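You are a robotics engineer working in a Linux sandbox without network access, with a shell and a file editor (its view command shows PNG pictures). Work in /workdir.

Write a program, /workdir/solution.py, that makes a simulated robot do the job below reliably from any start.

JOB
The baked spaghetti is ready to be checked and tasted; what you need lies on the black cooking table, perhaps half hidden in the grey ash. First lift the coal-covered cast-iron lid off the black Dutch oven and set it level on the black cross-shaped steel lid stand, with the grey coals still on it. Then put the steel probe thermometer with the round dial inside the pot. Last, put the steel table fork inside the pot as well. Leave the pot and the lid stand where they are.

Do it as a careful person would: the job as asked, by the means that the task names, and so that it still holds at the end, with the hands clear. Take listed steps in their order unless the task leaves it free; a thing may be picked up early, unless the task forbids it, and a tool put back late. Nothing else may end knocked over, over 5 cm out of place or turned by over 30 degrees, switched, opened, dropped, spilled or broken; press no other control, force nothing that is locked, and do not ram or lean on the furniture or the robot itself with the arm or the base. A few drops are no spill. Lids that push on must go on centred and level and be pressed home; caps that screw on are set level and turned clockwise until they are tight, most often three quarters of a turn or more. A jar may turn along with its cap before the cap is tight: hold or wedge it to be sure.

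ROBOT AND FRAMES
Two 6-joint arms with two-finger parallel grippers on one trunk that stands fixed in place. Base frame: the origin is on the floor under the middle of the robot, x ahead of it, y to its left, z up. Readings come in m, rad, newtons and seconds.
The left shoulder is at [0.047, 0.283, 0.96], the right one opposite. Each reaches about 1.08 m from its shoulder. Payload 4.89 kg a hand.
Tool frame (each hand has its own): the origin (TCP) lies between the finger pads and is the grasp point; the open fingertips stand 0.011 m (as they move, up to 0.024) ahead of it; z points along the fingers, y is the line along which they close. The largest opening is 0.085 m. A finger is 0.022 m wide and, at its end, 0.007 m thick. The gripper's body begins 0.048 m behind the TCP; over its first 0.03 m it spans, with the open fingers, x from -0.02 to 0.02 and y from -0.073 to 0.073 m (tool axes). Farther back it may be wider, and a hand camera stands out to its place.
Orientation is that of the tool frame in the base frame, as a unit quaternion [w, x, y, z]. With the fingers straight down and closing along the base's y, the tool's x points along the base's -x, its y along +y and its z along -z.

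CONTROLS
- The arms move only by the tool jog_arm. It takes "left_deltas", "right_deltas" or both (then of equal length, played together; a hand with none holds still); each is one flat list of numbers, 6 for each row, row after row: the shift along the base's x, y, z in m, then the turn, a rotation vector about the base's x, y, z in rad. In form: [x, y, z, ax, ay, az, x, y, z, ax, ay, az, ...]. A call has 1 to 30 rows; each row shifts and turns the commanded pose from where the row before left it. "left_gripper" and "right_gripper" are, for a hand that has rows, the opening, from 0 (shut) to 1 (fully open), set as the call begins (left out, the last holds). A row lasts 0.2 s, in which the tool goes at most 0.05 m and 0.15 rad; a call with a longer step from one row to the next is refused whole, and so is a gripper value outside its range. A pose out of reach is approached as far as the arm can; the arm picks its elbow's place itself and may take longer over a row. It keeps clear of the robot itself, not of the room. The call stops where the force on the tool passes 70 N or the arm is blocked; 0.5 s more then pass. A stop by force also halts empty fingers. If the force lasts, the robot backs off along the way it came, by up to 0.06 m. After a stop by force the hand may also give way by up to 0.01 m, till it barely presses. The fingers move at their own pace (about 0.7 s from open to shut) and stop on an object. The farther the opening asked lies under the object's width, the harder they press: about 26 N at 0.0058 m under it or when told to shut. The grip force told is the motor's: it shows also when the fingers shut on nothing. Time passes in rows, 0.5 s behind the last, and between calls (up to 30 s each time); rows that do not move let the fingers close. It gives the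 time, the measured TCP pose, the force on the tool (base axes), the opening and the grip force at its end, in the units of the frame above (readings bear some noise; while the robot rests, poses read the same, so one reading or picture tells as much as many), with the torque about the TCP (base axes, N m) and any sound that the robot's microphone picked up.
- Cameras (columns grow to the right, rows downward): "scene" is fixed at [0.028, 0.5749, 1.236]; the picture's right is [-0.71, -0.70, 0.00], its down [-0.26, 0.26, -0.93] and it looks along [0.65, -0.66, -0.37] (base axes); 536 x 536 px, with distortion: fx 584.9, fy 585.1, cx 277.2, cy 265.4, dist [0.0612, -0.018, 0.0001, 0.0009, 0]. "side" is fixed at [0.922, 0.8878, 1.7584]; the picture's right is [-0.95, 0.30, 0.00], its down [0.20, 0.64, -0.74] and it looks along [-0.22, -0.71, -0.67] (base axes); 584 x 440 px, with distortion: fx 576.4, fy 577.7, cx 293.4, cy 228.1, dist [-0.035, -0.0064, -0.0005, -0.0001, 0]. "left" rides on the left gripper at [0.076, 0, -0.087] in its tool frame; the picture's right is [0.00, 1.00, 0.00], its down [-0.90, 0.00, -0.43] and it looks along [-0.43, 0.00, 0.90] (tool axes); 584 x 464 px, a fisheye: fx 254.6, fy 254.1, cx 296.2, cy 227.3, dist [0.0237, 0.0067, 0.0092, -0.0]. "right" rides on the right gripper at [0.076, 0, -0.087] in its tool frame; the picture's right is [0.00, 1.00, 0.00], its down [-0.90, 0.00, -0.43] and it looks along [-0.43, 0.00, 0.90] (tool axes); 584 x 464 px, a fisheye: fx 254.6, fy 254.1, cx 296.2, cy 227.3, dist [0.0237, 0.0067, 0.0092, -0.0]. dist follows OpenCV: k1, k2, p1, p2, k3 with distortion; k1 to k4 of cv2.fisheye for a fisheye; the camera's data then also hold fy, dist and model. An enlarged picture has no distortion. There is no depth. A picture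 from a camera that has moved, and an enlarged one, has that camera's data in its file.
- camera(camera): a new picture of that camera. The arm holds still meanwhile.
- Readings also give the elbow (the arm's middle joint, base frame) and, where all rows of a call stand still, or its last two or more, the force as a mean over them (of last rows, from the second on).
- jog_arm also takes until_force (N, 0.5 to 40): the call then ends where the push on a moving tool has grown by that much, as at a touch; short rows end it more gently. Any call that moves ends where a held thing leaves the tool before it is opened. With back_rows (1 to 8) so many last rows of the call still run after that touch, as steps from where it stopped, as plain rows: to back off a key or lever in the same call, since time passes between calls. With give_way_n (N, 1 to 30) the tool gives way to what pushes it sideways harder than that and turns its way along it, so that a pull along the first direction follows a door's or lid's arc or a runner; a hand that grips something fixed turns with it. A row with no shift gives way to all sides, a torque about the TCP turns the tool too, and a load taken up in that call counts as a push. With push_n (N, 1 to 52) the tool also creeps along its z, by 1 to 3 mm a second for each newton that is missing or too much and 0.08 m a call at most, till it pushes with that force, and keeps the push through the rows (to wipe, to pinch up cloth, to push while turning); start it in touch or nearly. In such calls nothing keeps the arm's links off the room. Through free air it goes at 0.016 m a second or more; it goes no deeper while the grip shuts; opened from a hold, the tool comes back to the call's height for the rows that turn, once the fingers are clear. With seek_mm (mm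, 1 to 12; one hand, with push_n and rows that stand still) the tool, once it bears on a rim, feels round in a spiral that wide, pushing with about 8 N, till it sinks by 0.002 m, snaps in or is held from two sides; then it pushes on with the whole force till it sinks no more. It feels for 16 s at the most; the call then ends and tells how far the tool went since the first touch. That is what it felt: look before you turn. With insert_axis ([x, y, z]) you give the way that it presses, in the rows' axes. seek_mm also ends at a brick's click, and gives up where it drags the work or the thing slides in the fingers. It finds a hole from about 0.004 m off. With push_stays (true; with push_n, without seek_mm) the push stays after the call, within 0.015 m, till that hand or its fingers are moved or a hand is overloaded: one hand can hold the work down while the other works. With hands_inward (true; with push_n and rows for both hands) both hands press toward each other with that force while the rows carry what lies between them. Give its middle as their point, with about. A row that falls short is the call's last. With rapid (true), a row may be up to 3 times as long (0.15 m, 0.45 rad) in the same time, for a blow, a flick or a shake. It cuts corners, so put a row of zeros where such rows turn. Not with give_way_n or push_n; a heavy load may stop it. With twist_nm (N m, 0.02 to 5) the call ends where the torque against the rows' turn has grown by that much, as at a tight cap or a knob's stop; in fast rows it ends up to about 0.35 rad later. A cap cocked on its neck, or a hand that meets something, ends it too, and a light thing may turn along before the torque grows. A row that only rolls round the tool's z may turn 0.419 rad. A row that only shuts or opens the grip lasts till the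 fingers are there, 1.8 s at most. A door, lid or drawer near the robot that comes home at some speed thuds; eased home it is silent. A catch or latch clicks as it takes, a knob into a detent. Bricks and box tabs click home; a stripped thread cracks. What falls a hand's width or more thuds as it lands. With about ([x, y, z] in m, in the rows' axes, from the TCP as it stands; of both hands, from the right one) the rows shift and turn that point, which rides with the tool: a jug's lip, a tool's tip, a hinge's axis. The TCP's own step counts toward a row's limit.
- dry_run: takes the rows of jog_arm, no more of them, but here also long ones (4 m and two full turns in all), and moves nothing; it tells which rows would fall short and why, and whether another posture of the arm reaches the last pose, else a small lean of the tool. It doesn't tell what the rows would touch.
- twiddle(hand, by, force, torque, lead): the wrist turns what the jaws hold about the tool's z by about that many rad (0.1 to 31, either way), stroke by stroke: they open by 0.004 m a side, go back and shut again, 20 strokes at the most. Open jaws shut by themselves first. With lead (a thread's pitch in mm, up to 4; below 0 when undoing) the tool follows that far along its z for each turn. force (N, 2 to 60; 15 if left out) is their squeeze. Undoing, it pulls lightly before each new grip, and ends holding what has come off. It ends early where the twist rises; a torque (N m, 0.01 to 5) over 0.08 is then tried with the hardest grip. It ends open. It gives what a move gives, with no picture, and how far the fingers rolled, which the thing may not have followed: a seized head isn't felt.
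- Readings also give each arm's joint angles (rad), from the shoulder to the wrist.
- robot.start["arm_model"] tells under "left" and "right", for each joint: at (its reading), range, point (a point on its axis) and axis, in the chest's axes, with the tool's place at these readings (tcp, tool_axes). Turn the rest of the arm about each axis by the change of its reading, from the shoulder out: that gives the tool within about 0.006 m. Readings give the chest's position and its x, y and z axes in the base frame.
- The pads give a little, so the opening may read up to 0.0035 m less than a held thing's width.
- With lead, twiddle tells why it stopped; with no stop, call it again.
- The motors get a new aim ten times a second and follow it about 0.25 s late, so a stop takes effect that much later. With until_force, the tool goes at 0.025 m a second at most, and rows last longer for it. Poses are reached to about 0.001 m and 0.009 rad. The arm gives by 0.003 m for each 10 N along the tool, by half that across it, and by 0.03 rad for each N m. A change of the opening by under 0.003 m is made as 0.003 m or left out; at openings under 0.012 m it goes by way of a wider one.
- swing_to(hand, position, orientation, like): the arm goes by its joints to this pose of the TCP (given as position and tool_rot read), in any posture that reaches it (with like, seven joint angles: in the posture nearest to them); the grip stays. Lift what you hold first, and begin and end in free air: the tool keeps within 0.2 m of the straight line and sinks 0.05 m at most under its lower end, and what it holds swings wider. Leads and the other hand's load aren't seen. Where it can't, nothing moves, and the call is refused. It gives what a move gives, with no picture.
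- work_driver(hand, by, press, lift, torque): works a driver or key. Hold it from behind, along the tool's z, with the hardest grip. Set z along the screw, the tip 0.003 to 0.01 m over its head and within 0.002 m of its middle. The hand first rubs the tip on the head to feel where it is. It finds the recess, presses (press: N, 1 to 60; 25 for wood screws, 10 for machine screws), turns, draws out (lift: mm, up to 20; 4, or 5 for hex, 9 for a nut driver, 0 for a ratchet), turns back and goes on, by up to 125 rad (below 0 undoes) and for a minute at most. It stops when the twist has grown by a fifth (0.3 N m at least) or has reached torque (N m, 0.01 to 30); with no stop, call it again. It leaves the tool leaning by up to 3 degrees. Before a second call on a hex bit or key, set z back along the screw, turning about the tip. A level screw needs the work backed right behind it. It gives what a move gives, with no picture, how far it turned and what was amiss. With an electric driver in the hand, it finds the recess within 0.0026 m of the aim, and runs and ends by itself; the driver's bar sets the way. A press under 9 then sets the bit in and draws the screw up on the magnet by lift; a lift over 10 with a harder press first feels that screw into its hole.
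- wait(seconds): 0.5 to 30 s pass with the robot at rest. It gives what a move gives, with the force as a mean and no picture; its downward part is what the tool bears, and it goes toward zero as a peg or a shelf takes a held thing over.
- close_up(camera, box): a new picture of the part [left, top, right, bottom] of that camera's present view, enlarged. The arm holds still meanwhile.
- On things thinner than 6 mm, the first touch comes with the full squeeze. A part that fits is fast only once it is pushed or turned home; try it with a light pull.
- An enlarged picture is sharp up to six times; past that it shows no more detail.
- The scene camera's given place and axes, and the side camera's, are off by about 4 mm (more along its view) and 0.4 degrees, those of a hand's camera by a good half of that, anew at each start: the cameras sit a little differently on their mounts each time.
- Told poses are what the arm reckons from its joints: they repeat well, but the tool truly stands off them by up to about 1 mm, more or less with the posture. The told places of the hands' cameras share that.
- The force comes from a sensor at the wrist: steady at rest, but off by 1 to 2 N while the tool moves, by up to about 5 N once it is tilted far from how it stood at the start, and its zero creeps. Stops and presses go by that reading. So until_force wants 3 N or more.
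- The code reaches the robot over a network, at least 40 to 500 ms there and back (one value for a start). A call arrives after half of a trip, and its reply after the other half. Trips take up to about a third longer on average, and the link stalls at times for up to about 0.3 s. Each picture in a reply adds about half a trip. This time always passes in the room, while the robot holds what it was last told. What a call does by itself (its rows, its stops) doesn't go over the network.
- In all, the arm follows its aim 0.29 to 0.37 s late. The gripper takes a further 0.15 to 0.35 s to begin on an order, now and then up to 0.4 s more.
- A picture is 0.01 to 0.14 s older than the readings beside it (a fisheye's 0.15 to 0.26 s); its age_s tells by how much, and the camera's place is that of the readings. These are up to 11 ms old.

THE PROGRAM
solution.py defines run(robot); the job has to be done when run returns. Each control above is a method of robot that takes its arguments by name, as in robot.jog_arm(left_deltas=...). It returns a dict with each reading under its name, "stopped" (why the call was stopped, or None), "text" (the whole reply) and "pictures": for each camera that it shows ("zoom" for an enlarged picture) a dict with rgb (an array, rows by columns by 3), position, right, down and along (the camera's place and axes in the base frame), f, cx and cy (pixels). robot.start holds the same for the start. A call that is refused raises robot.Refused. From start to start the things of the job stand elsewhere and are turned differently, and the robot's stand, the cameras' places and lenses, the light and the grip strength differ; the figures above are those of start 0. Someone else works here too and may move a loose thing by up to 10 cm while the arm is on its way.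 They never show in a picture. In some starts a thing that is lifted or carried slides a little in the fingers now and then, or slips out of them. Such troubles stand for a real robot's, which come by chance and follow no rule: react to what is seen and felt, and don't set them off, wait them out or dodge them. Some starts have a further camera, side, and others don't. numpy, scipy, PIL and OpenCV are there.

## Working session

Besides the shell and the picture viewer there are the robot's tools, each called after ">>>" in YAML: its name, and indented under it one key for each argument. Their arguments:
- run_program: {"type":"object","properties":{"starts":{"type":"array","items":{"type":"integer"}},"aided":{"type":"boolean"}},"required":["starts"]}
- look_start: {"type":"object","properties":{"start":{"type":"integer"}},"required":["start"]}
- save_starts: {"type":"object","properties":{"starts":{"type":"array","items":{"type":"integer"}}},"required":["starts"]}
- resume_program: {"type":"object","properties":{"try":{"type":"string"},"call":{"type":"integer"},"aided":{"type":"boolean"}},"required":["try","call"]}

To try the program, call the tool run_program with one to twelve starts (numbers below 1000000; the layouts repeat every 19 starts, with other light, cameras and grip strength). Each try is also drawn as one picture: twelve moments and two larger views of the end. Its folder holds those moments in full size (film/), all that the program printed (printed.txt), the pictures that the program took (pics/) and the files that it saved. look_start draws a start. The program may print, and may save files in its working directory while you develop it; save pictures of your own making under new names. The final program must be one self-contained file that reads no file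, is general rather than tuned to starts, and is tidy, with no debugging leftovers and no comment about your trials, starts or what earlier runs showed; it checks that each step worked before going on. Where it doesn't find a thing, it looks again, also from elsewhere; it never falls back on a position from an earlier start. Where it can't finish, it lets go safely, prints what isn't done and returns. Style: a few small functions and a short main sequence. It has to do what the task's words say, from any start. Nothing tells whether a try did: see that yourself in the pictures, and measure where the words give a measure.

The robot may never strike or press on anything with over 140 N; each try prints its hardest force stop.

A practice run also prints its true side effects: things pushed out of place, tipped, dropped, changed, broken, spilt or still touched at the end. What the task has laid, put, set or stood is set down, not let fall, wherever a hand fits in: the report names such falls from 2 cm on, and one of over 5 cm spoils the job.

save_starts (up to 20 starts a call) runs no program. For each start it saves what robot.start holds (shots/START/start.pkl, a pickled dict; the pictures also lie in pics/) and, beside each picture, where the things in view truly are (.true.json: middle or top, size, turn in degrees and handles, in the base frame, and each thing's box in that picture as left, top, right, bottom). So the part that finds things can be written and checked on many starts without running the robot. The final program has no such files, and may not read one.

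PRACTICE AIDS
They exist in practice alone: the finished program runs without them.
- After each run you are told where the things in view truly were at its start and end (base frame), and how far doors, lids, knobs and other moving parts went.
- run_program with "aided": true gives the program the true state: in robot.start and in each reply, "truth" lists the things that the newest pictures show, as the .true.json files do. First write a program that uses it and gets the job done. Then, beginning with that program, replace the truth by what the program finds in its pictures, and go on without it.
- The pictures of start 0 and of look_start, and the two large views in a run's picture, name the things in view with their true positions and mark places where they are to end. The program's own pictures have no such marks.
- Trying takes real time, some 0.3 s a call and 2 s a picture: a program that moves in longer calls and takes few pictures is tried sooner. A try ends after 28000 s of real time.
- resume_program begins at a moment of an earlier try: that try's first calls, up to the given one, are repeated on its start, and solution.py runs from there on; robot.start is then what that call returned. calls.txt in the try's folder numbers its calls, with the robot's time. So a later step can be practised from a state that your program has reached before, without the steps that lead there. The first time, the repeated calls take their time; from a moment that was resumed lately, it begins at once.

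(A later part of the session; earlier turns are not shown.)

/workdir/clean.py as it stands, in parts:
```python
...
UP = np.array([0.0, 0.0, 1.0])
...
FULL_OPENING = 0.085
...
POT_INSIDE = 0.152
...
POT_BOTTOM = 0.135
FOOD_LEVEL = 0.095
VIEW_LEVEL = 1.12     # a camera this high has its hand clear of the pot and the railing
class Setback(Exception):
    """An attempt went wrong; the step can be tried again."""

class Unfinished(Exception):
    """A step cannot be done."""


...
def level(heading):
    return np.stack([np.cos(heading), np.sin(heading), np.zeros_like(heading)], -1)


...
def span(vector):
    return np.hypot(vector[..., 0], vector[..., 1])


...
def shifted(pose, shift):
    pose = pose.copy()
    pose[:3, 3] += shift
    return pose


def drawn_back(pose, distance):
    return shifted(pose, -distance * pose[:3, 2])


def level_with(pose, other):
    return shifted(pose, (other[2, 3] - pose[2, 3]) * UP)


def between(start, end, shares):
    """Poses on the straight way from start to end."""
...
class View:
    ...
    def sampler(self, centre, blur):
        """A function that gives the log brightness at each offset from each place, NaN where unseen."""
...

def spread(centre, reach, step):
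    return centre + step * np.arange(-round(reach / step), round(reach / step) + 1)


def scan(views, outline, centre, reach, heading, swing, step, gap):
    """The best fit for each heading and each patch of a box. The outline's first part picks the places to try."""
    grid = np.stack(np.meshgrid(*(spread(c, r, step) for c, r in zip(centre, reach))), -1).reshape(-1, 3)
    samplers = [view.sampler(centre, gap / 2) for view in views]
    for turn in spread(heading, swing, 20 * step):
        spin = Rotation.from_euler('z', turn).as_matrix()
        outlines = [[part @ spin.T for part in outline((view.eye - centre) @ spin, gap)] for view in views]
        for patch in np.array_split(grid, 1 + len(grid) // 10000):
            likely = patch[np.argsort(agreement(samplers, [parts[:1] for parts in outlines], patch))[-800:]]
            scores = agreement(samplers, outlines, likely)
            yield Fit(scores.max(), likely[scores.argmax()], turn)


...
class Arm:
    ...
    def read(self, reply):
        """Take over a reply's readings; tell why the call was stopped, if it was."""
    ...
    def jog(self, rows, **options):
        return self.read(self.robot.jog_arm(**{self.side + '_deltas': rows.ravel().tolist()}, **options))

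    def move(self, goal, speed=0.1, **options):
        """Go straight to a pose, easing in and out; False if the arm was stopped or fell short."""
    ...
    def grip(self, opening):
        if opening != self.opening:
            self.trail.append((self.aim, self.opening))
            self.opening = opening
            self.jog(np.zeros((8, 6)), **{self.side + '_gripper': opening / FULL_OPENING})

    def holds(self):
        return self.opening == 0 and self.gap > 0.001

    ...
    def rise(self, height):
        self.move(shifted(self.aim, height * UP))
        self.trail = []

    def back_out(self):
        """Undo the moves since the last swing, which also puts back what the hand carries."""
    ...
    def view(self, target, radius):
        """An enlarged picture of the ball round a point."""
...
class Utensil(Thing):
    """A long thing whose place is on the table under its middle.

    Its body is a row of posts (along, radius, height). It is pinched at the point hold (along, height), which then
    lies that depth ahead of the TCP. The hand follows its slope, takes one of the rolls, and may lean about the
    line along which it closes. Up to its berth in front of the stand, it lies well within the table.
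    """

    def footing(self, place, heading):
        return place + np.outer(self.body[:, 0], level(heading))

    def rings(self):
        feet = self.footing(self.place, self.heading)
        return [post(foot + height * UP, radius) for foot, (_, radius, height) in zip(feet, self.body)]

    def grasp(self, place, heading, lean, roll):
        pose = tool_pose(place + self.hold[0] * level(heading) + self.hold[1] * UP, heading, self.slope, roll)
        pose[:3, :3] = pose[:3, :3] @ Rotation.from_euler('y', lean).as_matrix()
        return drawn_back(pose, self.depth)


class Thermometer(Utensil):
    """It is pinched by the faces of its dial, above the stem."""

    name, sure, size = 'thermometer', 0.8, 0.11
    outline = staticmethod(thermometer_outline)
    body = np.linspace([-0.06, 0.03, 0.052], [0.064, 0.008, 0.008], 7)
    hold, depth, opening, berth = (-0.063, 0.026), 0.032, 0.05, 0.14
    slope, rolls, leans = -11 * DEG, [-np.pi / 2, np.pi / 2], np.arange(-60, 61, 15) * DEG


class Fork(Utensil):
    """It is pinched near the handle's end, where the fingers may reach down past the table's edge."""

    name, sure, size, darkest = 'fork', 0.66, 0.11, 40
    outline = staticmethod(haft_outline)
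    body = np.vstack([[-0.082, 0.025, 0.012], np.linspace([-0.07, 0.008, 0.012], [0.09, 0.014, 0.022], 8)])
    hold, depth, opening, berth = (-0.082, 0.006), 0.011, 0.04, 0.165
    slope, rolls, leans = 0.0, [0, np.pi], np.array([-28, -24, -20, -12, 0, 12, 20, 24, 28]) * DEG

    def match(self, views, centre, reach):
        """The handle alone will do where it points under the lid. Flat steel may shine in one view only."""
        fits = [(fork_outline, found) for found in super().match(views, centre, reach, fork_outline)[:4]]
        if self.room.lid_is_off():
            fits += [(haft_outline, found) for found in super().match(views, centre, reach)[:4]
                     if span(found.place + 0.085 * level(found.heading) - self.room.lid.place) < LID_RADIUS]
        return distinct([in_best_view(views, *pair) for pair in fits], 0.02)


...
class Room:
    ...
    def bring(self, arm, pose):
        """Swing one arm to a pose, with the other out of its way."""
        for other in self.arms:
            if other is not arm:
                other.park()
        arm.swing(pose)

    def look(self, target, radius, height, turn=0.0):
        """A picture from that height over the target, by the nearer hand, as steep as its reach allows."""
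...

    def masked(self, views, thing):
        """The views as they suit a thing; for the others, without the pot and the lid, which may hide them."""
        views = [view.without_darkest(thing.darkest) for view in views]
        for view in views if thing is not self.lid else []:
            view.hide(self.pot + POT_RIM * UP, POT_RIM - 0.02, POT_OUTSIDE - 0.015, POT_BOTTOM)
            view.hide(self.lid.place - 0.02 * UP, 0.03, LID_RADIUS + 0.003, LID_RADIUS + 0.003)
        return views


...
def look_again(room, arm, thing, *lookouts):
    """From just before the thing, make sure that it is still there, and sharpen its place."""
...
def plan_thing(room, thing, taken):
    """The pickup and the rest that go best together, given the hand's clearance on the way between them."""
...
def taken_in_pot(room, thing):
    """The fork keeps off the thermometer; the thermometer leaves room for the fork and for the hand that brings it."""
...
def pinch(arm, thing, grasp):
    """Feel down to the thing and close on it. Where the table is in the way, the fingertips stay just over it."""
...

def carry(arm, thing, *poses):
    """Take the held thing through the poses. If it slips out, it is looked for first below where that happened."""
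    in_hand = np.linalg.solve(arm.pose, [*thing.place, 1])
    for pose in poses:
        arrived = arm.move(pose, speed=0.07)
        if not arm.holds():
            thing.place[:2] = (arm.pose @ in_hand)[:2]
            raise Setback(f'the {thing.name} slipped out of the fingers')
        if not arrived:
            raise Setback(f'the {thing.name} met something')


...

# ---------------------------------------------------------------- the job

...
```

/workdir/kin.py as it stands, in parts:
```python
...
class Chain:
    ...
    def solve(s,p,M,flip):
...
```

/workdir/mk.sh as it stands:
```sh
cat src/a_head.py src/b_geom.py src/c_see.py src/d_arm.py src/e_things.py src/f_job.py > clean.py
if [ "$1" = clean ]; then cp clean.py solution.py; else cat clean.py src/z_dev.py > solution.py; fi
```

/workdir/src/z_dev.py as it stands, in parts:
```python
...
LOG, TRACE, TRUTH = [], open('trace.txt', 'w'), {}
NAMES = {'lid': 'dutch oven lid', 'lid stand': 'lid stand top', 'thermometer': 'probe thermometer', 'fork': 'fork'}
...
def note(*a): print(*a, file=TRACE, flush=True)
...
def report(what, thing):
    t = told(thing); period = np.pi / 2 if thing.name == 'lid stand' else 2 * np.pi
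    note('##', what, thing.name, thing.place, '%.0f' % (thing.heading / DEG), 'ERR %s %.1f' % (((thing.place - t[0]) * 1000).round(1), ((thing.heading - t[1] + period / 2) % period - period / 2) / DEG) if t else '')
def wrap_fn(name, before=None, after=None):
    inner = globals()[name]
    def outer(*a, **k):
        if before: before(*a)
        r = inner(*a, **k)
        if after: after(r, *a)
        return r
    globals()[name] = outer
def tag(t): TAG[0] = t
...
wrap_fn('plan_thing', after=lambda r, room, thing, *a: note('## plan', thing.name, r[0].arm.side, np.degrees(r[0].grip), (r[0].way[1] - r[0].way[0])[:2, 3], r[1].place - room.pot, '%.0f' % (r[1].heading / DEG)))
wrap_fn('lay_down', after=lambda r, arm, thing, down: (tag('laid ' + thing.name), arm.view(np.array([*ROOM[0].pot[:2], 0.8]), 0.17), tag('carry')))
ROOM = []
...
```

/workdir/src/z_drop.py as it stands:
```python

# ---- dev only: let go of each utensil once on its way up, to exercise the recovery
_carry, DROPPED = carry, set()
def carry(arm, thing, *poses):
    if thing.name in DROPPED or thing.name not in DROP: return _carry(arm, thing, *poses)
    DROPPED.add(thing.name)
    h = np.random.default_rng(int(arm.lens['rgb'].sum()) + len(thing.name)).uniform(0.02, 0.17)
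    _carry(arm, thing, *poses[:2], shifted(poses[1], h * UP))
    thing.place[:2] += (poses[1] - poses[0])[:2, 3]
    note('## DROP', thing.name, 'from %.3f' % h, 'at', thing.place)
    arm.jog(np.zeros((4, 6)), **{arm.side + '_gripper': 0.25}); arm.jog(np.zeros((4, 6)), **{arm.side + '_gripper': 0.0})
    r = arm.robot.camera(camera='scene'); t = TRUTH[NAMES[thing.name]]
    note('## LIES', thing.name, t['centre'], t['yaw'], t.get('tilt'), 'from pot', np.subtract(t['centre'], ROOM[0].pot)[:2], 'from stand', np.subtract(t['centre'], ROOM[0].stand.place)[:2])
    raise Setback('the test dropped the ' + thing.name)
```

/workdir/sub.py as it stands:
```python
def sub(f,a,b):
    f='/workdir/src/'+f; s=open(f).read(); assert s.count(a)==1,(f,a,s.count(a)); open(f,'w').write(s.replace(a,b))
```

View /workdir/v.png

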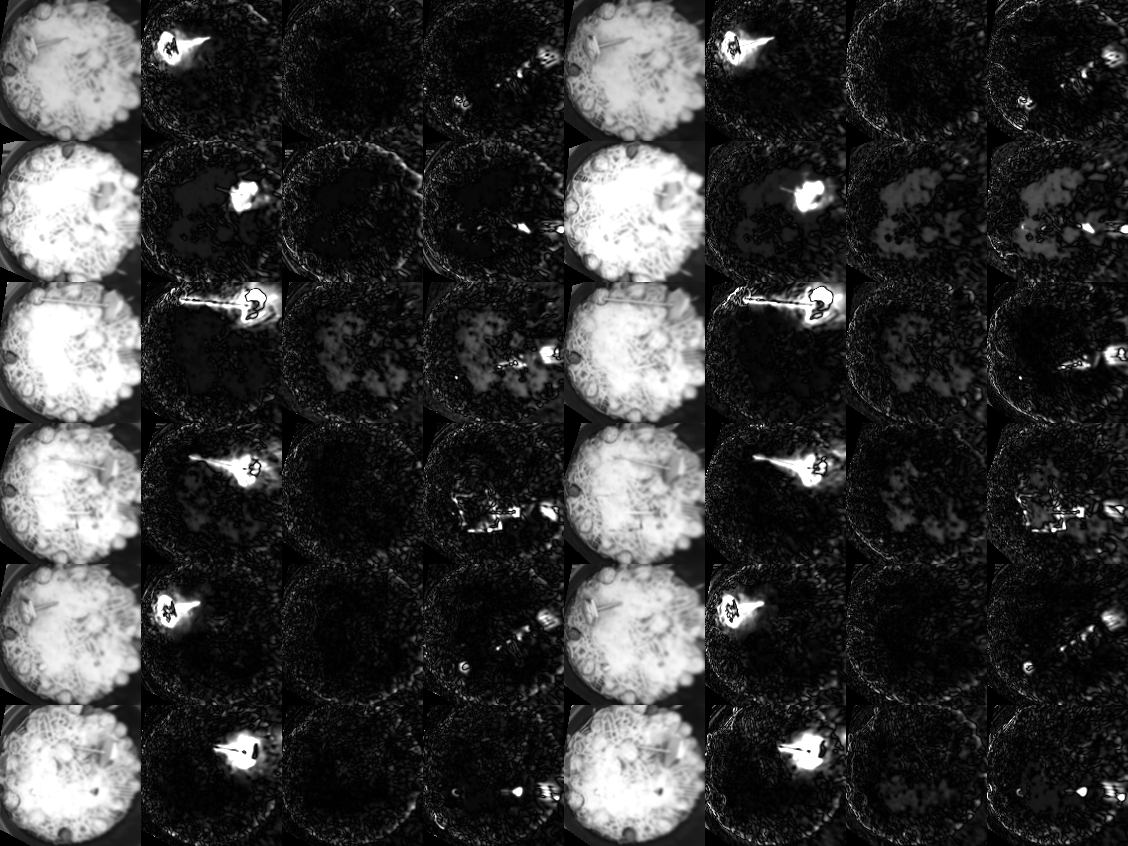

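```bash
cd /workdir && cat > e2.py <<'EOF'
from sub import sub
sub('a_head.py', '''class Unfinished(Exception):''', '''class Slip(Setback):
    """A held thing left the fingers."""


class Unfinished(Exception):''')
sub('c_see.py', '''def spread(centre, reach, step):
    return centre + step * np.arange(-round(reach / step), round(reach / step) + 1)

''', '''def spread(centre, reach, step):
    return centre + step * np.arange(-round(reach / step), round(reach / step) + 1)


def grid(centre, reach, step):
    return np.stack(np.meshgrid(*(spread(c, r, step) for c, r in zip(centre, reach))), -1).reshape(-1, 3)

''')
sub('c_see.py', '''    grid = np.stack(np.meshgrid(*(spread(c, r, step) for c, r in zip(centre, reach))), -1).reshape(-1, 3)
    samplers''', '''    places = grid(centre, reach, step)
    samplers''')
sub('c_see.py', 'np.array_split(grid, 1 + len(grid) // 10000)', 'np.array_split(places, 1 + len(places) // 10000)')
sub('e_things.py', '''    def masked(self, views, thing):''', '''    def look_into_pot(self):
        """Spots 2 mm apart all over the food, and the log brightness of each."""
        middle = self.pot + FOOD_LEVEL * UP
        spots = grid(np.zeros(3), [POT_BOTTOM, POT_BOTTOM, 0], 0.002)
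        spots = spots[span(spots) < POT_BOTTOM]
        brightness = self.look(middle, POT_INSIDE, VIEW_LEVEL - middle[2]).sampler(middle, 0.002)
        return middle + spots, brightness(middle[None], spots)[:, 0]

    def masked(self, views, thing):''')
sub('e_things.py', '''    line along which it closes. Up to its berth in front of the stand, it lies well within the table.
''', '''    line along which it closes. Up to its berth in front of the stand, it lies well within the table. On the food,
    it changes the look of more spots than its mark.
''')
sub('e_things.py', "    name, sure, size = 'thermometer', 0.8, 0.11\n", "    name, sure, size, mark = 'thermometer', 0.8, 0.11, 150\n")
sub('e_things.py', "    name, sure, size, darkest = 'fork', 0.66, 0.11, 40\n", "    name, sure, size, mark, darkest = 'fork', 0.66, 0.11, 10, 40\n")
s = open('src/f_job.py').read()
a, b = s.index('def carry(arm, thing'), s.index('# ---------------------------------------------------------------- the job')
s = s[:a] + '''def carry(arm, thing, pose, **options):
    """Move with a thing in the fingers; False if it met something."""
    arrived = arm.move(pose, **options)
    if not arm.holds():
        raise Slip(f'the {thing.name} slipped out of the fingers')
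    return arrived


def lay_down(arm, thing, way, down):
    """Carry a thing over the pot, lower it till it touches the food, let go, and make sure that it stays behind."""
    for pose in (*way, level_with(down, way[-1])):
        if not carry(arm, thing, pose, speed=0.07):
            raise Setback(f'the {thing.name} met something on its way')
    if carry(arm, thing, shifted(down, 0.02 * UP), speed=0.025, until_force=5):
        carry(arm, thing, shifted(down, -0.03 * UP), speed=0.008, until_force=3)
    if arm.pose[2, 3] > down[2, 3] + 0.035:
        raise Setback(f'the {thing.name} met something over the food')
    arm.grip(0.03)
    arm.rise(0.2)
    arm.grip(0)
    if arm.holds():
        raise Setback(f'the {thing.name} stuck to the fingers')
    arm.grip(FULL_OPENING)
    arm.trail = []


def take_up(room, thing, arm, grip):
    near = drawn_back(thing.grasp(thing.place, thing.heading, *grip), 0.08)
    over = shifted(near, 0.08 * UP)
    behind = shifted(over, -0.15 * level(thing.heading))  # seen from here, the steel mirrors the sky, not the hand
    room.bring(arm, shifted(over, 0.08 * UP))
    arm.grip(thing.opening)
    look_again(room, arm, thing, near, over, behind)
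    pinch(arm, thing, thing.grasp(thing.place, thing.heading, *grip))


def fell_into_pot(room, thing, before):
    """Compare the food with how it looked before; if the thing shows on it, note where."""
    spots, after = room.look_into_pot()
    changed = spots[np.abs(after - before - np.nanmedian(after - before)) > 0.2]
    if len(changed) > thing.mark:
        thing.place = changed.mean(0) - thing.hold[0] * level(thing.heading)
    return len(changed) > thing.mark


def put_in_pot(room, thing):
    (_, arm, grip, way), rest = plan_thing(room, thing, taken_in_pot(room, thing))
    _, before = room.look_into_pot()
    take_up(room, thing, arm, grip)
    in_hand = np.linalg.solve(arm.pose, [*thing.place, 1])
    just_off = shifted(arm.aim, 0.006 * UP)
    way = just_off, shifted(just_off, (way[1] - way[0])[:3, 3]), way[2]
    try:
        lay_down(arm, thing, way, thing.grasp(rest.place, rest.heading, *grip))
        thing.place, thing.heading = rest.place, rest.heading
    except Slip as slip:
        thing.place[:2] = (arm.pose @ in_hand)[:2]
        arm.back_out()
        if not fell_into_pot(room, thing, before):
            raise
        print(f'Not set down by hand: {slip}, but it is seen in the pot.')


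''' + s[b:]
open('src/f_job.py', 'w').write(s)
sub('z_dev.py', "wrap_fn('lay_down', after=lambda r, arm, thing, down: (tag('laid ' + thing.name), arm.view(np.array([*ROOM[0].pot[:2], 0.8]), 0.17), tag('carry')))",
 "wrap_fn('fell_into_pot', after=lambda r, room, thing, b: (note('## fell in', r), report('fell', thing)))")
open('src/z_drop.py', 'w').write('''

# ---- dev only: let go of each utensil once on its way, to exercise the recovery
_carry, COUNT, DROPPED = carry, {}, set()
def carry(arm, thing, pose, **options):
    COUNT[thing.name] = COUNT.get(thing.name, 0) + 1
    g = np.random.default_rng(int(arm.lens['rgb'].sum()) + len(thing.name))
    leg, share = g.choice(LEGS), g.uniform(0.05, 1)
    if thing.name in DROPPED or thing.name not in DROP or COUNT[thing.name] != leg: return _carry(arm, thing, pose, **options)
    DROPPED.add(thing.name)
    _carry(arm, thing, between(arm.aim, pose, [share])[0], **options)
    note('## DROP', thing.name, 'leg', leg, 'share %.2f' % share, 'tcp from pot', arm.pose[:3, 3] - ROOM[0].pot)
    arm.jog(np.zeros((4, 6)), **{arm.side + '_gripper': 0.25}); arm.jog(np.zeros((4, 6)), **{arm.side + '_gripper': 0.0})
    r = arm.robot.camera(camera='scene'); t = TRUTH[NAMES[thing.name]]
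    note('## LIES', thing.name, t['centre'], t['yaw'], t.get('tilt'), 'from pot', np.subtract(t['centre'], ROOM[0].pot)[:2], 'from stand', np.subtract(t['centre'], ROOM[0].stand.place)[:2])
    raise Slip('the test dropped the ' + thing.name)
''')
EOF
python3 e2.py && sh mk.sh && awk 'length>120' clean.py; (echo "DROP, LEGS = ('thermometer', 'fork'), [4, 4, 5]"; cat src/z_drop.py) >> solution.py; python3 -c "import solution"
```

```text
(no output)
```

>>> run_program:
  starts: [213,214,215,216,217,218,219,220]
  aided: true

```text
start 213: the program ran to its end; ended at 546 s after 234 calls; force stops 0; side effects: fork was dropped, not set down; fork was let fall 8 cm into its place; picture: runs/049_start213/film.png
truly, at the start (base frame, m): dutch oven lid middle [0.886, -0.323, 0.865], turned 93.0 degrees; lid stand top top [0.87, 0.16, 0.737], turned -135.0 degrees; probe thermometer middle [0.67, -0.071, 0.714], turned -90.0 degrees; dutch oven middle [0.887, -0.324, 0.777], turned 93.0 degrees; fork middle [0.71, 0.205, 0.71], turned 0.0 degrees; ashed coal middle [0.762, -0.301, 0.858], turned 157.0 degrees; ashed coal middle [0.755, -0.353, 0.858], turned -104.0 degrees; ashed coal middle [0.792, -0.241, 0.861], turned -90.0 degrees; ashed coal middle [0.804, -0.361, 0.862], turned -72.0 degrees; wire bail middle [0.792, -0.327, 0.835], turned to -0.0 degrees (shut 0.0, open 90.0); ashed coal middle [0.831, -0.282, 0.863], turned -53.0 degrees
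truly, at the end (base frame, m): dutch oven lid middle [0.862, 0.163, 0.761], turned 118.0 degrees; lid stand top top [0.87, 0.16, 0.737], turned -135.0 degrees; probe thermometer middle [0.954, -0.276, 0.8], turned -100.0 degrees; dutch oven middle [0.887, -0.324, 0.777], turned 93.0 degrees; fork middle [0.907, -0.325, 0.808], turned -62.0 degrees
truly, parts that move: wire bail turns from 0 (shut) to 90 (open) degrees: -0 at the start, -0 to -0 on the way, -0 at the end; thermometer needle turns from -83 (shut) to 186 (open) degrees: -0.6 at the start, -0.6 to 90.8 on the way, 90.8 at the end
Done: lid on its stand
Trying again, as the test dropped the thermometer.
Trying again, as the thermometer is not seen where it was.
Done: thermometer in the pot
Not set down by hand: the test dropped the fork, but it is seen in the pot.
Done: fork in the pot

start 214: the program ran to its end; ended at 543 s after 291 calls; force stops 0; side effects: fork on the floor; thermometer was dropped, not set down; probe thermometer was let fall 9 cm into its place; picture: runs/049_start214/film.png
truly, at the start (base frame, m): dutch oven lid middle [0.748, -0.274, 0.863], turned 2.0 degrees; lid stand top top [0.82, 0.21, 0.737], turned -135.0 degrees; probe thermometer middle [0.62, -0.021, 0.714], turned -90.0 degrees; dutch oven middle [0.747, -0.275, 0.777], turned 2.0 degrees; fork middle [0.66, 0.255, 0.71], turned 0.0 degrees; ashed coal middle [0.626, -0.233, 0.86], turned 107.0 degrees; ashed coal middle [0.62, -0.292, 0.857], turned 30.0 degrees; ashed coal middle [0.656, -0.183, 0.857], turned 73.0 degrees; ashed coal middle [0.632, -0.342, 0.862], turned 93.0 degrees; ashed coal middle [0.671, -0.283, 0.86], turned -163.0 degrees; ashed coal middle [0.701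, -0.24, 0.858], turned -52.0 degrees; ashed coal middle [0.712, -0.19, 0.861], turned -165.0 degrees; ashed coal middle [0.673, -0.375, 0.856], turned -18.0 degrees; ashed coal middle [0.72, -0.333, 0.86], turned -112.0 degrees; ashed coal middle [0.721, -0.144, 0.857], turned 165.0 degrees; wire bail middle [0.746, -0.18, 0.835], turned to -0.0 degrees (shut 0.0, open 90.0)
truly, at the end (base frame, m): dutch oven lid middle [0.806, 0.206, 0.761], turned 1.0 degrees; lid stand top top [0.82, 0.21, 0.737], turned -135.0 degrees; probe thermometer middle [0.712, -0.234, 0.806], turned -151.0 degrees; dutch oven middle [0.747, -0.275, 0.777], turned 2.0 degrees; fork middle [0.363, 0.287, 0.009], turned -133.0 degrees
truly, parts that move: wire bail turns from 0 (shut) to 90 (open) degrees: -0 at the start, -0 to -0 on the way, -0 at the end; thermometer needle turns from -83 (shut) to 186 (open) degrees: -0.6 at the start, -0.6 to 25.3 on the way, 25 at the end
Done: lid on its stand
Not set down by hand: the test dropped the thermometer, but it is seen in the pot.
Done: thermometer in the pot
Trying again, as the test dropped the fork.
Trying again, as the fork is not seen where it was.
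Not done: fork in the pot (neither arm can bring the fork to the pot)

start 215: the program ran to its end; ended at 397 s after 167 calls; force stops 0; side effects: thermometer was dropped, not set down; probe thermometer was let fall 6 cm into its place; picture: runs/049_start215/film.png
truly, at the start (base frame, m): dutch oven lid middle [0.82, -0.371, 0.863], turned -180.0 degrees; lid stand top top [0.87, 0.16, 0.737], turned -135.0 degrees; probe thermometer middle [0.67, -0.071, 0.714], turned -90.0 degrees; dutch oven middle [0.821, -0.369, 0.777], turned -180.0 degrees; fork middle [0.71, 0.205, 0.71], turned 0.0 degrees; ashed coal middle [0.708, -0.301, 0.858], turned 155.0 degrees; ashed coal middle [0.693, -0.355, 0.856], turned -61.0 degrees; ashed coal middle [0.698, -0.41, 0.862], turned 77.0 degrees; ashed coal middle [0.751, -0.267, 0.86], turned -105.0 degrees; ashed coal middle [0.749, -0.367, 0.861], turned -76.0 degrees; ashed coal middle [0.783, -0.329, 0.858], turned -92.0 degrees; ashed coal middle [0.805, -0.279, 0.859], turned -139.0 degrees; ashed coal middle [0.733, -0.461, 0.86], turned -3.0 degrees; ashed coal middle [0.776, -0.424, 0.861], turned 35.0 degrees
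truly, at the end (base frame, m): dutch oven lid middle [0.859, 0.163, 0.761], turned 120.0 degrees; lid stand top top [0.87, 0.16, 0.737], turned -135.0 degrees; probe thermometer middle [0.86, -0.309, 0.807], turned -52.0 degrees; dutch oven middle [0.821, -0.369, 0.777], turned -180.0 degrees; fork middle [0.785, -0.373, 0.796], turned 104.0 degrees
truly, parts that move: thermometer needle turns from -83 (shut) to 186 (open) degrees: -0.6 at the start, -0.6 to 27.4 on the way, 27.4 at the end; wire bail turns from 0 (shut) to 90 (open) degrees: -0 at the start, -0 to -0 on the way, -0 at the end
Done: lid on its stand
Not set down by hand: the test dropped the thermometer, but it is seen in the pot.
Done: thermometer in the pot
Trying again, as the test dropped the fork.
Done: fork in the pot

start 216: the program ran to its end; ended at 707 s after 319 calls; force stops 0; side effects: fork on the floor; probe thermometer was let fall 5 cm into its place; picture: runs/049_start216/film.png
truly, at the start (base frame, m): dutch oven lid middle [0.756, -0.357, 0.863], turned -92.0 degrees; lid stand top top [0.82, 0.16, 0.737], turned -135.0 degrees; probe thermometer middle [0.62, -0.071, 0.714], turned -90.0 degrees; dutch oven middle [0.755, -0.356, 0.777], turned -92.0 degrees; fork middle [0.66, 0.205, 0.71], turned 0.0 degrees; ashed coal middle [0.632, -0.327, 0.858], turned 58.0 degrees; ashed coal middle [0.699, -0.325, 0.86], turned 154.0 degrees; ashed coal middle [0.66, -0.276, 0.856], turned -112.0 degrees; ashed coal middle [0.664, -0.37, 0.859], turned -51.0 degrees; ashed coal middle [0.695, -0.238, 0.862], turned 0.0 degrees; ashed coal middle [0.713, -0.393, 0.858], turned -4.0 degrees; ashed coal middle [0.65, -0.424, 0.86], turned -17.0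 degrees; ashed coal middle [0.752, -0.28, 0.86], turned 103.0 degrees; ashed coal middle [0.746, -0.229, 0.857], turned -63.0 degrees; ashed coal middle [0.793, -0.313, 0.858], turned -145.0 degrees; ashed coal middle [0.751, -0.428, 0.861], turned 12.0 degrees
truly, at the end (base frame, m): dutch oven lid middle [0.81, 0.162, 0.761], turned -62.0 degrees; lid stand top top [0.82, 0.16, 0.737], turned -135.0 degrees; probe thermometer middle [0.753, -0.405, 0.8], turned -160.0 degrees; dutch oven middle [0.755, -0.356, 0.777], turned -92.0 degrees; fork middle [0.402, 0.066, 0.011], turned 135.0 degrees
truly, parts that move: thermometer needle turns from -83 (shut) to 186 (open) degrees: -0.6 at the start, -0.6 to -0.6 on the way, -0.6 at the end; wire bail turns from 0 (shut) to 90 (open) degrees: -0 at the start, -0 to -0 on the way, -0 at the end
Trying again, as the right arm was stopped on its way.
Done: lid on its stand
Not set down by hand: the test dropped the thermometer, but it is seen in the pot.
Done: thermometer in the pot
Trying again, as the test dropped the fork.
Trying again, as the fingers missed the fork.
Not done: fork in the pot (the fork was not found)

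start 217: the program ran to its end; ended at 286 s after 125 calls; force stops 0; side effects: thermometer was dropped, not set down; probe thermometer was let fall 7 cm into its place; fork was let fall 3 cm into its place; picture: runs/049_start217/film.png
truly, at the start (base frame, m): dutch oven lid middle [0.888, -0.44, 0.863], turned -10.0 degrees; lid stand top top [0.93, -0.059, 0.737], turned -38.0 degrees; probe thermometer middle [0.72, -0.171, 0.714], turned -90.0 degrees; dutch oven middle [0.887, -0.441, 0.777], turned -10.0 degrees; fork middle [0.76, 0.105, 0.71], turned 0.0 degrees
truly, at the end (base frame, m): dutch oven lid middle [0.919, -0.055, 0.761], turned 5.0 degrees; lid stand top top [0.93, -0.059, 0.737], turned -37.0 degrees; probe thermometer middle [0.884, -0.496, 0.806], turned -160.0 degrees; dutch oven middle [0.887, -0.441, 0.777], turned -10.0 degrees; fork middle [0.905, -0.409, 0.804], turned 2.0 degrees
truly, parts that move: wire bail turns from 0 (shut) to 90 (open) degrees: -0 at the start, -0 to -0 on the way, -0 at the end; thermometer needle turns from -83 (shut) to 186 (open) degrees: -0.6 at the start, -0.6 to -0.6 on the way, -0.6 at the end
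Done: lid on its stand
Not set down by hand: the test dropped the thermometer, but it is seen in the pot.
Done: thermometer in the pot
Not set down by hand: the test dropped the fork, but it is seen in the pot.
Done: fork in the pot

start 218: the program ran to its end; ended at 300 s after 129 calls; force stops 0; side effects: thermometer was dropped, not set down; probe thermometer was let fall 17 cm into its place; picture: runs/049_start218/film.png
truly, at the start (base frame, m): dutch oven lid middle [0.933, -0.405, 0.863], turned -89.0 degrees; lid stand top top [0.92, 0.06, 0.737], turned -135.0 degrees; probe thermometer middle [0.72, -0.171, 0.714], turned -90.0 degrees; dutch oven middle [0.933, -0.405, 0.777], turned -89.0 degrees; fork middle [0.76, 0.105, 0.71], turned 0.0 degrees; ashed coal middle [0.808, -0.381, 0.858], turned 61.0 degrees; ashed coal middle [0.834, -0.329, 0.856], turned -109.0 degrees; ashed coal middle [0.842, -0.422, 0.859], turned -48.0 degrees; ashed coal middle [0.832, -0.477, 0.86], turned -14.0 degrees; ashed coal middle [0.867, -0.289, 0.862], turned 2.0 degrees; ashed coal middle [0.874, -0.376, 0.86], turned 157.0 degrees; ashed coal middle [0.892, -0.443, 0.858], turned -2.0 degrees; ashed coal middle [0.866, -0.519, 0.858], turned -114.0 degrees; ashed coal middle [0.925, -0.328, 0.86], turned 106.0 degrees; ashed coal middle [0.917, -0.277, 0.857], turned -61.0 degrees; ashed coal middle [0.931, -0.476, 0.861], turned 14.0 degrees
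truly, at the end (base frame, m): dutch oven lid middle [0.91, 0.061, 0.761], turned -58.0 degrees; lid stand top top [0.92, 0.06, 0.737], turned -135.0 degrees; probe thermometer middle [0.841, -0.299, 0.714], turned -103.0 degrees; dutch oven middle [0.933, -0.405, 0.777], turned -89.0 degrees; fork middle [0.76, 0.105, 0.71], turned 0.0 degrees
truly, parts that move: thermometer needle turns from -83 (shut) to 186 (open) degrees: -0.6 at the start, -0.6 to 0.6 on the way, 0.6 at the end; wire bail turns from 0 (shut) to 90 (open) degrees: -0 at the start, -0 to -0 on the way, -0 at the end
Done: lid on its stand
Trying again, as the test dropped the thermometer.
Not done: thermometer in the pot, fork in the pot (neither arm can bring the thermometer to the pot)

start 219: the program ran to its end; ended at 373 s after 183 calls; force stops 0; side effects: thermometer was dropped, not set down; probe thermometer was let fall 12 cm into its place; picture: runs/049_start219/film.png
truly, at the start (base frame, m): dutch oven lid middle [0.939, -0.088, 0.868], turned -90.0 degrees; lid stand top top [0.92, 0.26, 0.737], turned -135.0 degrees; probe thermometer middle [0.72, 0.029, 0.714], turned -90.0 degrees; dutch oven middle [0.937, -0.087, 0.777], turned -90.0 degrees; fork middle [0.76, 0.305, 0.71], turned 0.0 degrees; ashed coal middle [0.807, -0.058, 0.859], turned 61.0 degrees; ashed coal middle [0.837, -0.159, 0.862], turned -14.0 degrees; ashed coal middle [0.848, -0.103, 0.861], turned -50.0 degrees; ashed coal middle [0.84, -0.01, 0.858], turned -110.0 degrees; ashed coal middle [0.87, -0.201, 0.861], turned -115.0 degrees; ashed coal middle [0.88, -0.058, 0.863], turned 155.0 degrees; ashed coal middle [0.897, -0.125, 0.862], turned -3.0 degrees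; ashed coal middle [0.874, 0.03, 0.865], turned 2.0 degrees
truly, at the end (base frame, m): dutch oven lid middle [0.909, 0.261, 0.761], turned -90.0 degrees; lid stand top top [0.92, 0.26, 0.737], turned -135.0 degrees; probe thermometer middle [0.755, 0.122, 0.769], turned -20.0 degrees; dutch oven middle [0.937, -0.087, 0.777], turned -90.0 degrees; fork middle [0.76, 0.305, 0.71], turned 0.0 degrees
truly, parts that move: thermometer needle turns from -83 (shut) to 186 (open) degrees: -0.6 at the start, -0.6 to -0.6 on the way, -0.6 at the end; wire bail turns from 0 (shut) to 90 (open) degrees: -0 at the start, -0 to -0 on the way, -0 at the end
Done: lid on its stand
Trying again, as the test dropped the thermometer.
Not done: thermometer in the pot, fork in the pot (neither arm can bring the thermometer to the pot)

start 220: the program ran to its end; ended at 385 s after 155 calls; force stops 0; side effects: thermometer was dropped, not set down; probe thermometer was let fall 10 cm into its place; picture: runs/049_start220/film.png
truly, at the start (base frame, m): dutch oven lid middle [0.756, -0.323, 0.863], turned -3.0 degrees; lid stand top top [0.77, 0.16, 0.737], turned -135.0 degrees; probe thermometer middle [0.57, -0.071, 0.714], turned -90.0 degrees; dutch oven middle [0.755, -0.324, 0.777], turned -3.0 degrees; fork middle [0.61, 0.205, 0.71], turned 0.0 degrees; ashed coal middle [0.638, -0.272, 0.86], turned 102.0 degrees; ashed coal middle [0.627, -0.331, 0.857], turned 26.0 degrees; ashed coal middle [0.635, -0.382, 0.862], turned 89.0 degrees; ashed coal middle [0.678, -0.326, 0.86], turned -168.0 degrees; ashed coal middle [0.672, -0.225, 0.857], turned 69.0 degrees; ashed coal middle [0.712, -0.285, 0.858], turned -56.0 degrees; ashed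 coal middle [0.673, -0.418, 0.856], turned -23.0 degrees; ashed coal middle [0.723, -0.38, 0.86], turned -117.0 degrees; ashed coal middle [0.727, -0.236, 0.861], turned -170.0 degrees; ashed coal middle [0.74, -0.191, 0.857], turned 160.0 degrees; ashed coal middle [0.724, -0.447, 0.858], turned 147.0 degrees
truly, at the end (base frame, m): dutch oven lid middle [0.756, 0.164, 0.761], turned 28.0 degrees; lid stand top top [0.77, 0.16, 0.737], turned -135.0 degrees; probe thermometer middle [0.675, -0.246, 0.802], turned -146.0 degrees; dutch oven middle [0.755, -0.324, 0.777], turned -3.0 degrees; fork middle [0.795, -0.322, 0.804], turned 63.0 degrees
truly, parts that move: wire bail turns from 0 (shut) to 90 (open) degrees: -0 at the start, -0 to -0 on the way, -0 at the end; thermometer needle turns from -83 (shut) to 186 (open) degrees: -0.6 at the start, -0.6 to -0.6 on the way, -0.6 at the end
Done: lid on its stand
Not set down by hand: the test dropped the thermometer, but it is seen in the pot.
Done: thermometer in the pot
Trying again, as the test dropped the fork.
Done: fork in the pot
```

```bash
cd /workdir && for s in 213 214 216 218 219; do echo "== $s"; awk '/## DROP/{p=1} p' runs/049_start$s/trace.txt | grep -E "^##|MOVED|fit 2|single" | awk '/single/{n++; if(n%4!=1) next} 1' | cut -c1-170 | head -24; done
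```

```text
== 213
## DROP thermometer leg 4 share 0.32 tcp from pot [-0.109  0.243  0.243]
## LIES thermometer [0.76, -0.117, 0.714] -79.0 11 from pot [-0.128  0.208] from stand [-0.111 -0.278]
## fell in False
## fell thermometer [ 0.793 -0.137  0.7  ] -89 ERR [ 33.  -19.9   0. ] -10.4
   fit 2 thermometer 0.76 [ 0.762 -0.104  0.68 ] -79 | 0.45 [ 0.894 -0.233  0.708] 39 | 0.45 [ 0.761 -0.116  0.696] -84
   fit 2 thermometer 0.79 [ 0.763 -0.104  0.682] -79 | 0.46 [ 0.755 -0.053  0.681] -77 | 0.38 [ 0.769 -0.201  0.685] 88
## found thermometer [ 0.763 -0.104  0.7  ] -79 ERR [ 3. 13.  0.] -0.1
## plan fork right [ 24. 180.] [0.   0.15] [ 0.017 -0.03   0.095] -15
## plan thermometer right [  0. -90.] [0.   0.02] [0.03  0.052 0.095] -49
   fit 2 thermometer 0.83 [ 0.763 -0.103  0.68 ] -79 | 0.51 [ 0.766 -0.135  0.681] 93 | 0.43 [ 0.757 -0.068  0.684] -78
## found thermometer [ 0.763 -0.103  0.7  ] -79 ERR [ 3. 14.  0.] -0.1
## plan fork right [ 24. 180.] [0.   0.15] [ 0.017 -0.03   0.095] -15
## plan thermometer right [  0. -90.] [0.   0.02] [0.03  0.052 0.095] -49
## again thermometer [ 0.763 -0.103  0.7  ] -79 ERR [ 3. 14.  0.] -0.1
## plan fork right [ 24. 180.] [0.   0.15] [ 0.017 -0.03   0.095] -15
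## again fork [0.714 0.206 0.7  ] 0 ERR [4. 1. 0.] 0.0
## DROP fork leg 4 share 0.90 tcp from pot [-0.085  0.061  0.202]
## LIES fork [0.907, -0.325, 0.808] -62.0 7 from pot [0.019 0.   ] from stand [ 0.036 -0.486]
## fell in True
## fell fork [ 1.009 -0.282  0.795] 0 ERR [102.2  43.   95. ] 62.0
== 214
## DROP thermometer leg 4 share 0.61 tcp from pot [-0.001  0.083  0.244]
## LIES thermometer [0.712, -0.234, 0.806] -151.0 52 from pot [-0.035  0.04 ] from stand [-0.105 -0.444]
## fell in True
## fell thermometer [ 0.768 -0.268  0.795] -91 ERR [ 55.8 -34.4  95. ] 60.5
## plan fork left [0. 0.] [0.   0.14] [-0.052 -0.03   0.095] -60
## again fork [0.658 0.257 0.7  ] 2 ERR [-2.  2.  0.] 2.3
## DROP fork leg 4 share 0.09 tcp from pot [-0.164  0.611  0.203]
## LIES fork [0.363, 0.287, 0.009] -133.0 99 from pot [-0.384  0.561] from stand [-0.454  0.077]
## fell in False
## fell fork [0.665 0.33  0.7  ] 2 ERR [302.  43.   0.] 135.3
   fit 2 fork 0.42 [0.711 0.309 0.699] 24 | 0.41 [0.602 0.411 0.694] -92 | 0.41 [0.714 0.239 0.699] -21
   fit 2 haft 0.58 [0.593 0.291 0.695] -104 | 0.57 [0.623 0.415 0.698] 76 | 0.53 [0.61  0.266 0.704] 83
      single fork 0.42 -> 0.46 [0.711 0.309 0.699]
   fit 2 fork 0.52 [0.804 0.449 0.701] 0 | 0.49 [0.702 0.505 0.697] -180 | 0.49 [0.754 0.449 0.705] -180
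   fit 2 haft 0.80 [0.804 0.45  0.7  ] 1 | 0.66 [0.754 0.446 0.705] -178 | 0.60 [0.702 0.505 0.697] -180
      single fork 0.52 -> 0.48 [0.804 0.449 0.701]
   fit 2 fork 0.51 [0.888 0.505 0.697] 180 | 0.49 [0.806 0.448 0.7  ] -1 | 0.46 [0.935 0.505 0.695] 0
   fit 2 haft 0.80 [0.804 0.448 0.699] -1 | 0.66 [0.889 0.505 0.696] 180 | 0.60 [0.888 0.456 0.708] 5
      single fork 0.51 -> 0.44 [0.888 0.505 0.697]
   fit 2 fork 0.53 [0.804 0.448 0.701] 0 | 0.46 [0.753 0.448 0.706] 180 | 0.43 [0.603 0.409 0.684] -91
   fit 2 haft 0.83 [0.804 0.448 0.7  ] 0 | 0.76 [0.674 0.448 0.698] -180 | 0.61 [0.754 0.444 0.705] -176
      single fork 0.53 -> 0.52 [0.804 0.448 0.701]
   fit 2 fork 0.52 [0.804 0.449 0.701] 0 | 0.49 [0.754 0.449 0.705] 180 | 0.44 [0.828 0.504 0.697] -180
   fit 2 haft 0.82 [0.804 0.45  0.7  ] 1 | 0.65 [0.753 0.447 0.707] 182 | 0.54 [0.837 0.502 0.693] -178
== 216
## DROP thermometer leg 5 share 0.73 tcp from pot [ 0.055 -0.044  0.192]
## LIES thermometer [0.753, -0.405, 0.8] -160.0 27 from pot [-0.005 -0.049] from stand [-0.066 -0.566]
## fell in True
## fell thermometer [ 0.82  -0.448  0.795] -91 ERR [ 67.2 -43.3  95. ] 69.5
## plan fork right [-12.   0.] [0.   0.15] [0.    0.035 0.095] 15
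## again fork [0.657 0.208 0.7  ] 2 ERR [-3.  3.  0.] 2.3
## DROP fork leg 4 share 0.06 tcp from pot [-0.176  0.672  0.203]
## LIES fork [0.402, 0.066, 0.011] 135.0 0 from pot [-0.356  0.422] from stand [-0.417 -0.095]
## fell in False
## fell fork [0.667 0.317 0.7  ] 2 ERR [264.8 251.    0. ] -132.7
   fit 2 fork 0.43 [0.751 0.399 0.701] -180 | 0.42 [0.606 0.36  0.68 ] -91 | 0.41 [0.68  0.397 0.697] 181
   fit 2 haft 0.69 [0.676 0.397 0.696] 181 | 0.54 [0.613 0.211 0.681] 84 | 0.53 [0.704 0.392 0.702] -175
      single fork 0.43 -> 0.43 [0.751 0.399 0.701]
      single haft 0.52 -> 0.54 [0.739 0.3   0.693]
   fit 2 fork 0.48 [0.806 0.399 0.697] 0 | 0.46 [0.754 0.399 0.702] -179 | 0.46 [0.705 0.456 0.693] -180
   fit 2 haft 0.79 [0.806 0.399 0.696] 0 | 0.59 [0.746 0.398 0.702] -179 | 0.57 [0.705 0.456 0.694] 180
      single fork 0.45 -> 0.42 [0.89  0.455 0.692]
   fit 2 fork 0.47 [0.805 0.398 0.696] -1 | 0.46 [0.876 0.456 0.691] 179 | 0.43 [0.935 0.456 0.692] 0
   fit 2 haft 0.76 [0.806 0.398 0.696] -1 | 0.58 [0.875 0.457 0.693] 179 | 0.55 [0.835 0.452 0.691] -176
      single fork 0.41 -> 0.40 [0.97  0.457 0.693]
   fit 2 fork 0.30 [ 0.718 -0.386  0.699] -186 | 0.30 [ 0.738 -0.286  0.72 ] -186 | 0.30 [ 0.709 -0.286  0.719] -154
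   fit 2 haft 0.37 [ 0.574 -0.251  0.712] -95 | 0.31 [ 0.601 -0.283  0.7  ] -74 | 0.30 [ 0.588 -0.373  0.703] -31
      single fork 0.30 -> 0.30 [ 0.713 -0.384  0.72 ]
   fit 2 fork 0.49 [0.806 0.399 0.698] 0 | 0.46 [0.755 0.399 0.701] 181 | 0.46 [0.704 0.456 0.693] -180
== 218
## DROP thermometer leg 4 share 0.39 tcp from pot [-0.073  0.16   0.243]
## LIES thermometer [0.841, -0.299, 0.714] -103.0 169 from pot [-0.092  0.106] from stand [-0.078 -0.359]
## fell in False
## fell thermometer [ 0.833 -0.294  0.7  ] -91 ERR [-8.4  5.3  0. ] 12.5
   fit 2 thermometer 0.73 [ 0.849 -0.293  0.688] -102 | 0.50 [ 0.836 -0.345  0.703] 77 | 0.49 [ 0.857 -0.356  0.71 ] 101
   fit 2 thermometer 0.48 [ 0.704 -0.546  0.683] 88 | 0.47 [ 0.815 -0.591  0.699] -174 | 0.45 [ 0.887 -0.494  0.698] -69
   fit 2 thermometer 0.73 [ 0.848 -0.292  0.69 ] -102 | 0.50 [ 0.908 -0.284  0.697] -160 | 0.50 [ 0.84  -0.349  0.691] 77
   fit 2 thermometer 0.54 [0.701 0.056 0.692] -87 | 0.51 [0.695 0.027 0.703] -83 | 0.49 [0.761 0.11  0.696] -172
## found thermometer [ 0.849 -0.293  0.7  ] -102 ERR [7.6 6.3 0. ] 1.0
## plan fork right [-12.   0.] [0.   0.15] [0.017 0.03  0.095] 0
== 219
## DROP thermometer leg 4 share 0.34 tcp from pot [-0.123  0.107  0.243]
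## LIES thermometer [0.755, 0.122, 0.769] -20.0 90 from pot [-0.184  0.212] from stand [-0.163 -0.138]
## fell in False
## fell thermometer [ 0.782 -0.029  0.7  ] -89 ERR [  27.2 -150.8    0. ] -69.4
   fit 2 thermometer 0.42 [ 0.863 -0.069  0.694] -140 | 0.42 [0.704 0.031 0.684] -89 | 0.42 [ 0.825 -0.048  0.707] -105
   fit 2 thermometer 0.47 [0.7   0.515 0.705] -89 | 0.45 [0.702 0.476 0.691] 87 | 0.45 [0.77  0.552 0.697] 174
   fit 2 thermometer 0.49 [ 0.7   -0.337  0.708] 87 | 0.45 [ 0.859 -0.401  0.693] 5 | 0.43 [ 0.827 -0.393  0.699] -174
   fit 2 thermometer 0.53 [ 1.078 -0.271  0.7  ] -84 | 0.46 [ 0.987 -0.323  0.688] -171 | 0.45 [ 0.964 -0.406  0.705] 175
   fit 2 thermometer 0.55 [0.703 0.256 0.684] -86 | 0.49 [0.741 0.306 0.7  ] -175 | 0.47 [0.703 0.166 0.682] 85
   fit 2 thermometer 0.47 [ 1.076 -0.277  0.702] -84 | 0.47 [ 1.087 -0.382  0.688] 88 | 0.45 [ 1.014 -0.386  0.703] -7
   fit 2 thermometer 0.50 [ 0.702 -0.333  0.702] 88 | 0.48 [ 0.891 -0.4    0.691] 3 | 0.44 [ 0.776 -0.395  0.692] -176
   fit 2 thermometer 0.57 [ 1.086 -0.309  0.685] -83 | 0.53 [ 1.099 -0.128  0.711] 42 | 0.48 [ 1.071 -0.13   0.714] 28
   fit 2 thermometer 0.73 [ 1.133 -0.058  0.706] 56 | 0.61 [ 1.119 -0.063  0.688] 55 | 0.56 [ 1.103 -0.089  0.697] -128
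## found thermometer [ 1.133 -0.058  0.7  ] 56 ERR [ 378. -180.    0.] 76.1
## plan fork left [-12.   0.] [0.   0.15] [0.017 0.03  0.095] 0
```

```bash
cd /workdir && printf 'def run(robot):\n    print(robot.start["stopped"], robot.start["right_position"], robot.start["right_finger_gap"])\n    robot.wait(seconds=2)\n' > solution.py; grep -n "214\.[0-9] s" runs/038_start139/calls.txt; sed -n 78,96p runs/039_start209/calls.txt | tr '\n' ';'
```

```text
85:85 214.7 s jog_arm
78 165.0 s jog_arm;79 166.4 s jog_arm;80 169.6 s jog_arm;81 175.6 s jog_arm;82 178.8 s jog_arm;83 180.2 s jog_arm;84 182.6 s jog_arm;85 188.0 s jog_arm;86 194.7 s jog_arm;87 198.9 s jog_arm;88 203.1 s jog_arm;89 206.2 s jog_arm;90 210.6 s jog_arm;91 213.5 s jog_arm;92 216.9 s jog_arm;93 220.7 s swing_to;94 222.6 s swing_to;95 225.8 s jog_arm;96 229.8 s jog_arm;
```

>>> resume_program:
  try: "runs/038_start139"
  call: 85

```text
start 139: the program ran to its end; ended at 218 s after 1 calls; force stops 0; side effects: thermometer is still touched; picture: runs/050_start139/film.png
truly, at the start (base frame, m): dutch oven lid middle [0.82, -0.371, 0.863], turned -180.0 degrees; lid stand top top [0.87, 0.16, 0.737], turned -135.0 degrees; probe thermometer middle [0.67, -0.071, 0.714], turned -90.0 degrees; dutch oven middle [0.821, -0.369, 0.777], turned -180.0 degrees; fork middle [0.71, 0.205, 0.71], turned 0.0 degrees
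truly, at the end (base frame, m): dutch oven lid middle [0.861, 0.161, 0.761], turned 120.0 degrees; lid stand top top [0.87, 0.16, 0.737], turned -135.0 degrees; probe thermometer middle [0.791, -0.242, 0.907], turned -66.0 degrees; dutch oven middle [0.821, -0.369, 0.777], turned -180.0 degrees; fork middle [0.71, 0.205, 0.71], turned 0.0 degrees; cheesy meatball middle [0.808, -0.241, 0.786]; baked spaghetti serving middle [0.817, -0.262, 0.768]; cheesy meatball middle [0.724, -0.304, 0.787]; baked spaghetti serving middle [0.799, -0.33, 0.77]; cheesy meatball middle [0.918, -0.281, 0.792]; baked spaghetti serving middle [0.884, -0.28, 0.765]; baked spaghetti serving middle [0.734, -0.308, 0.766]; cheesy meatball middle [0.932, -0.312, 0.801]; baked spaghetti serving middle [0.86, -0.347, 0.771]; plain meatball middle [0.698, -0.366, 0.787]; baked spaghetti serving middle [0.778, -0.39, 0.767]
truly, parts that move: wire bail turns from 0 (shut) to 90 (open) degrees: -0 at the start, -0 to -0 on the way, -0 at the end
stopped in row 25 (right hand): the held thing left the tool; the commanded pose is now the measured one [0.8, -0.2451, 0.9439] 0.0
```

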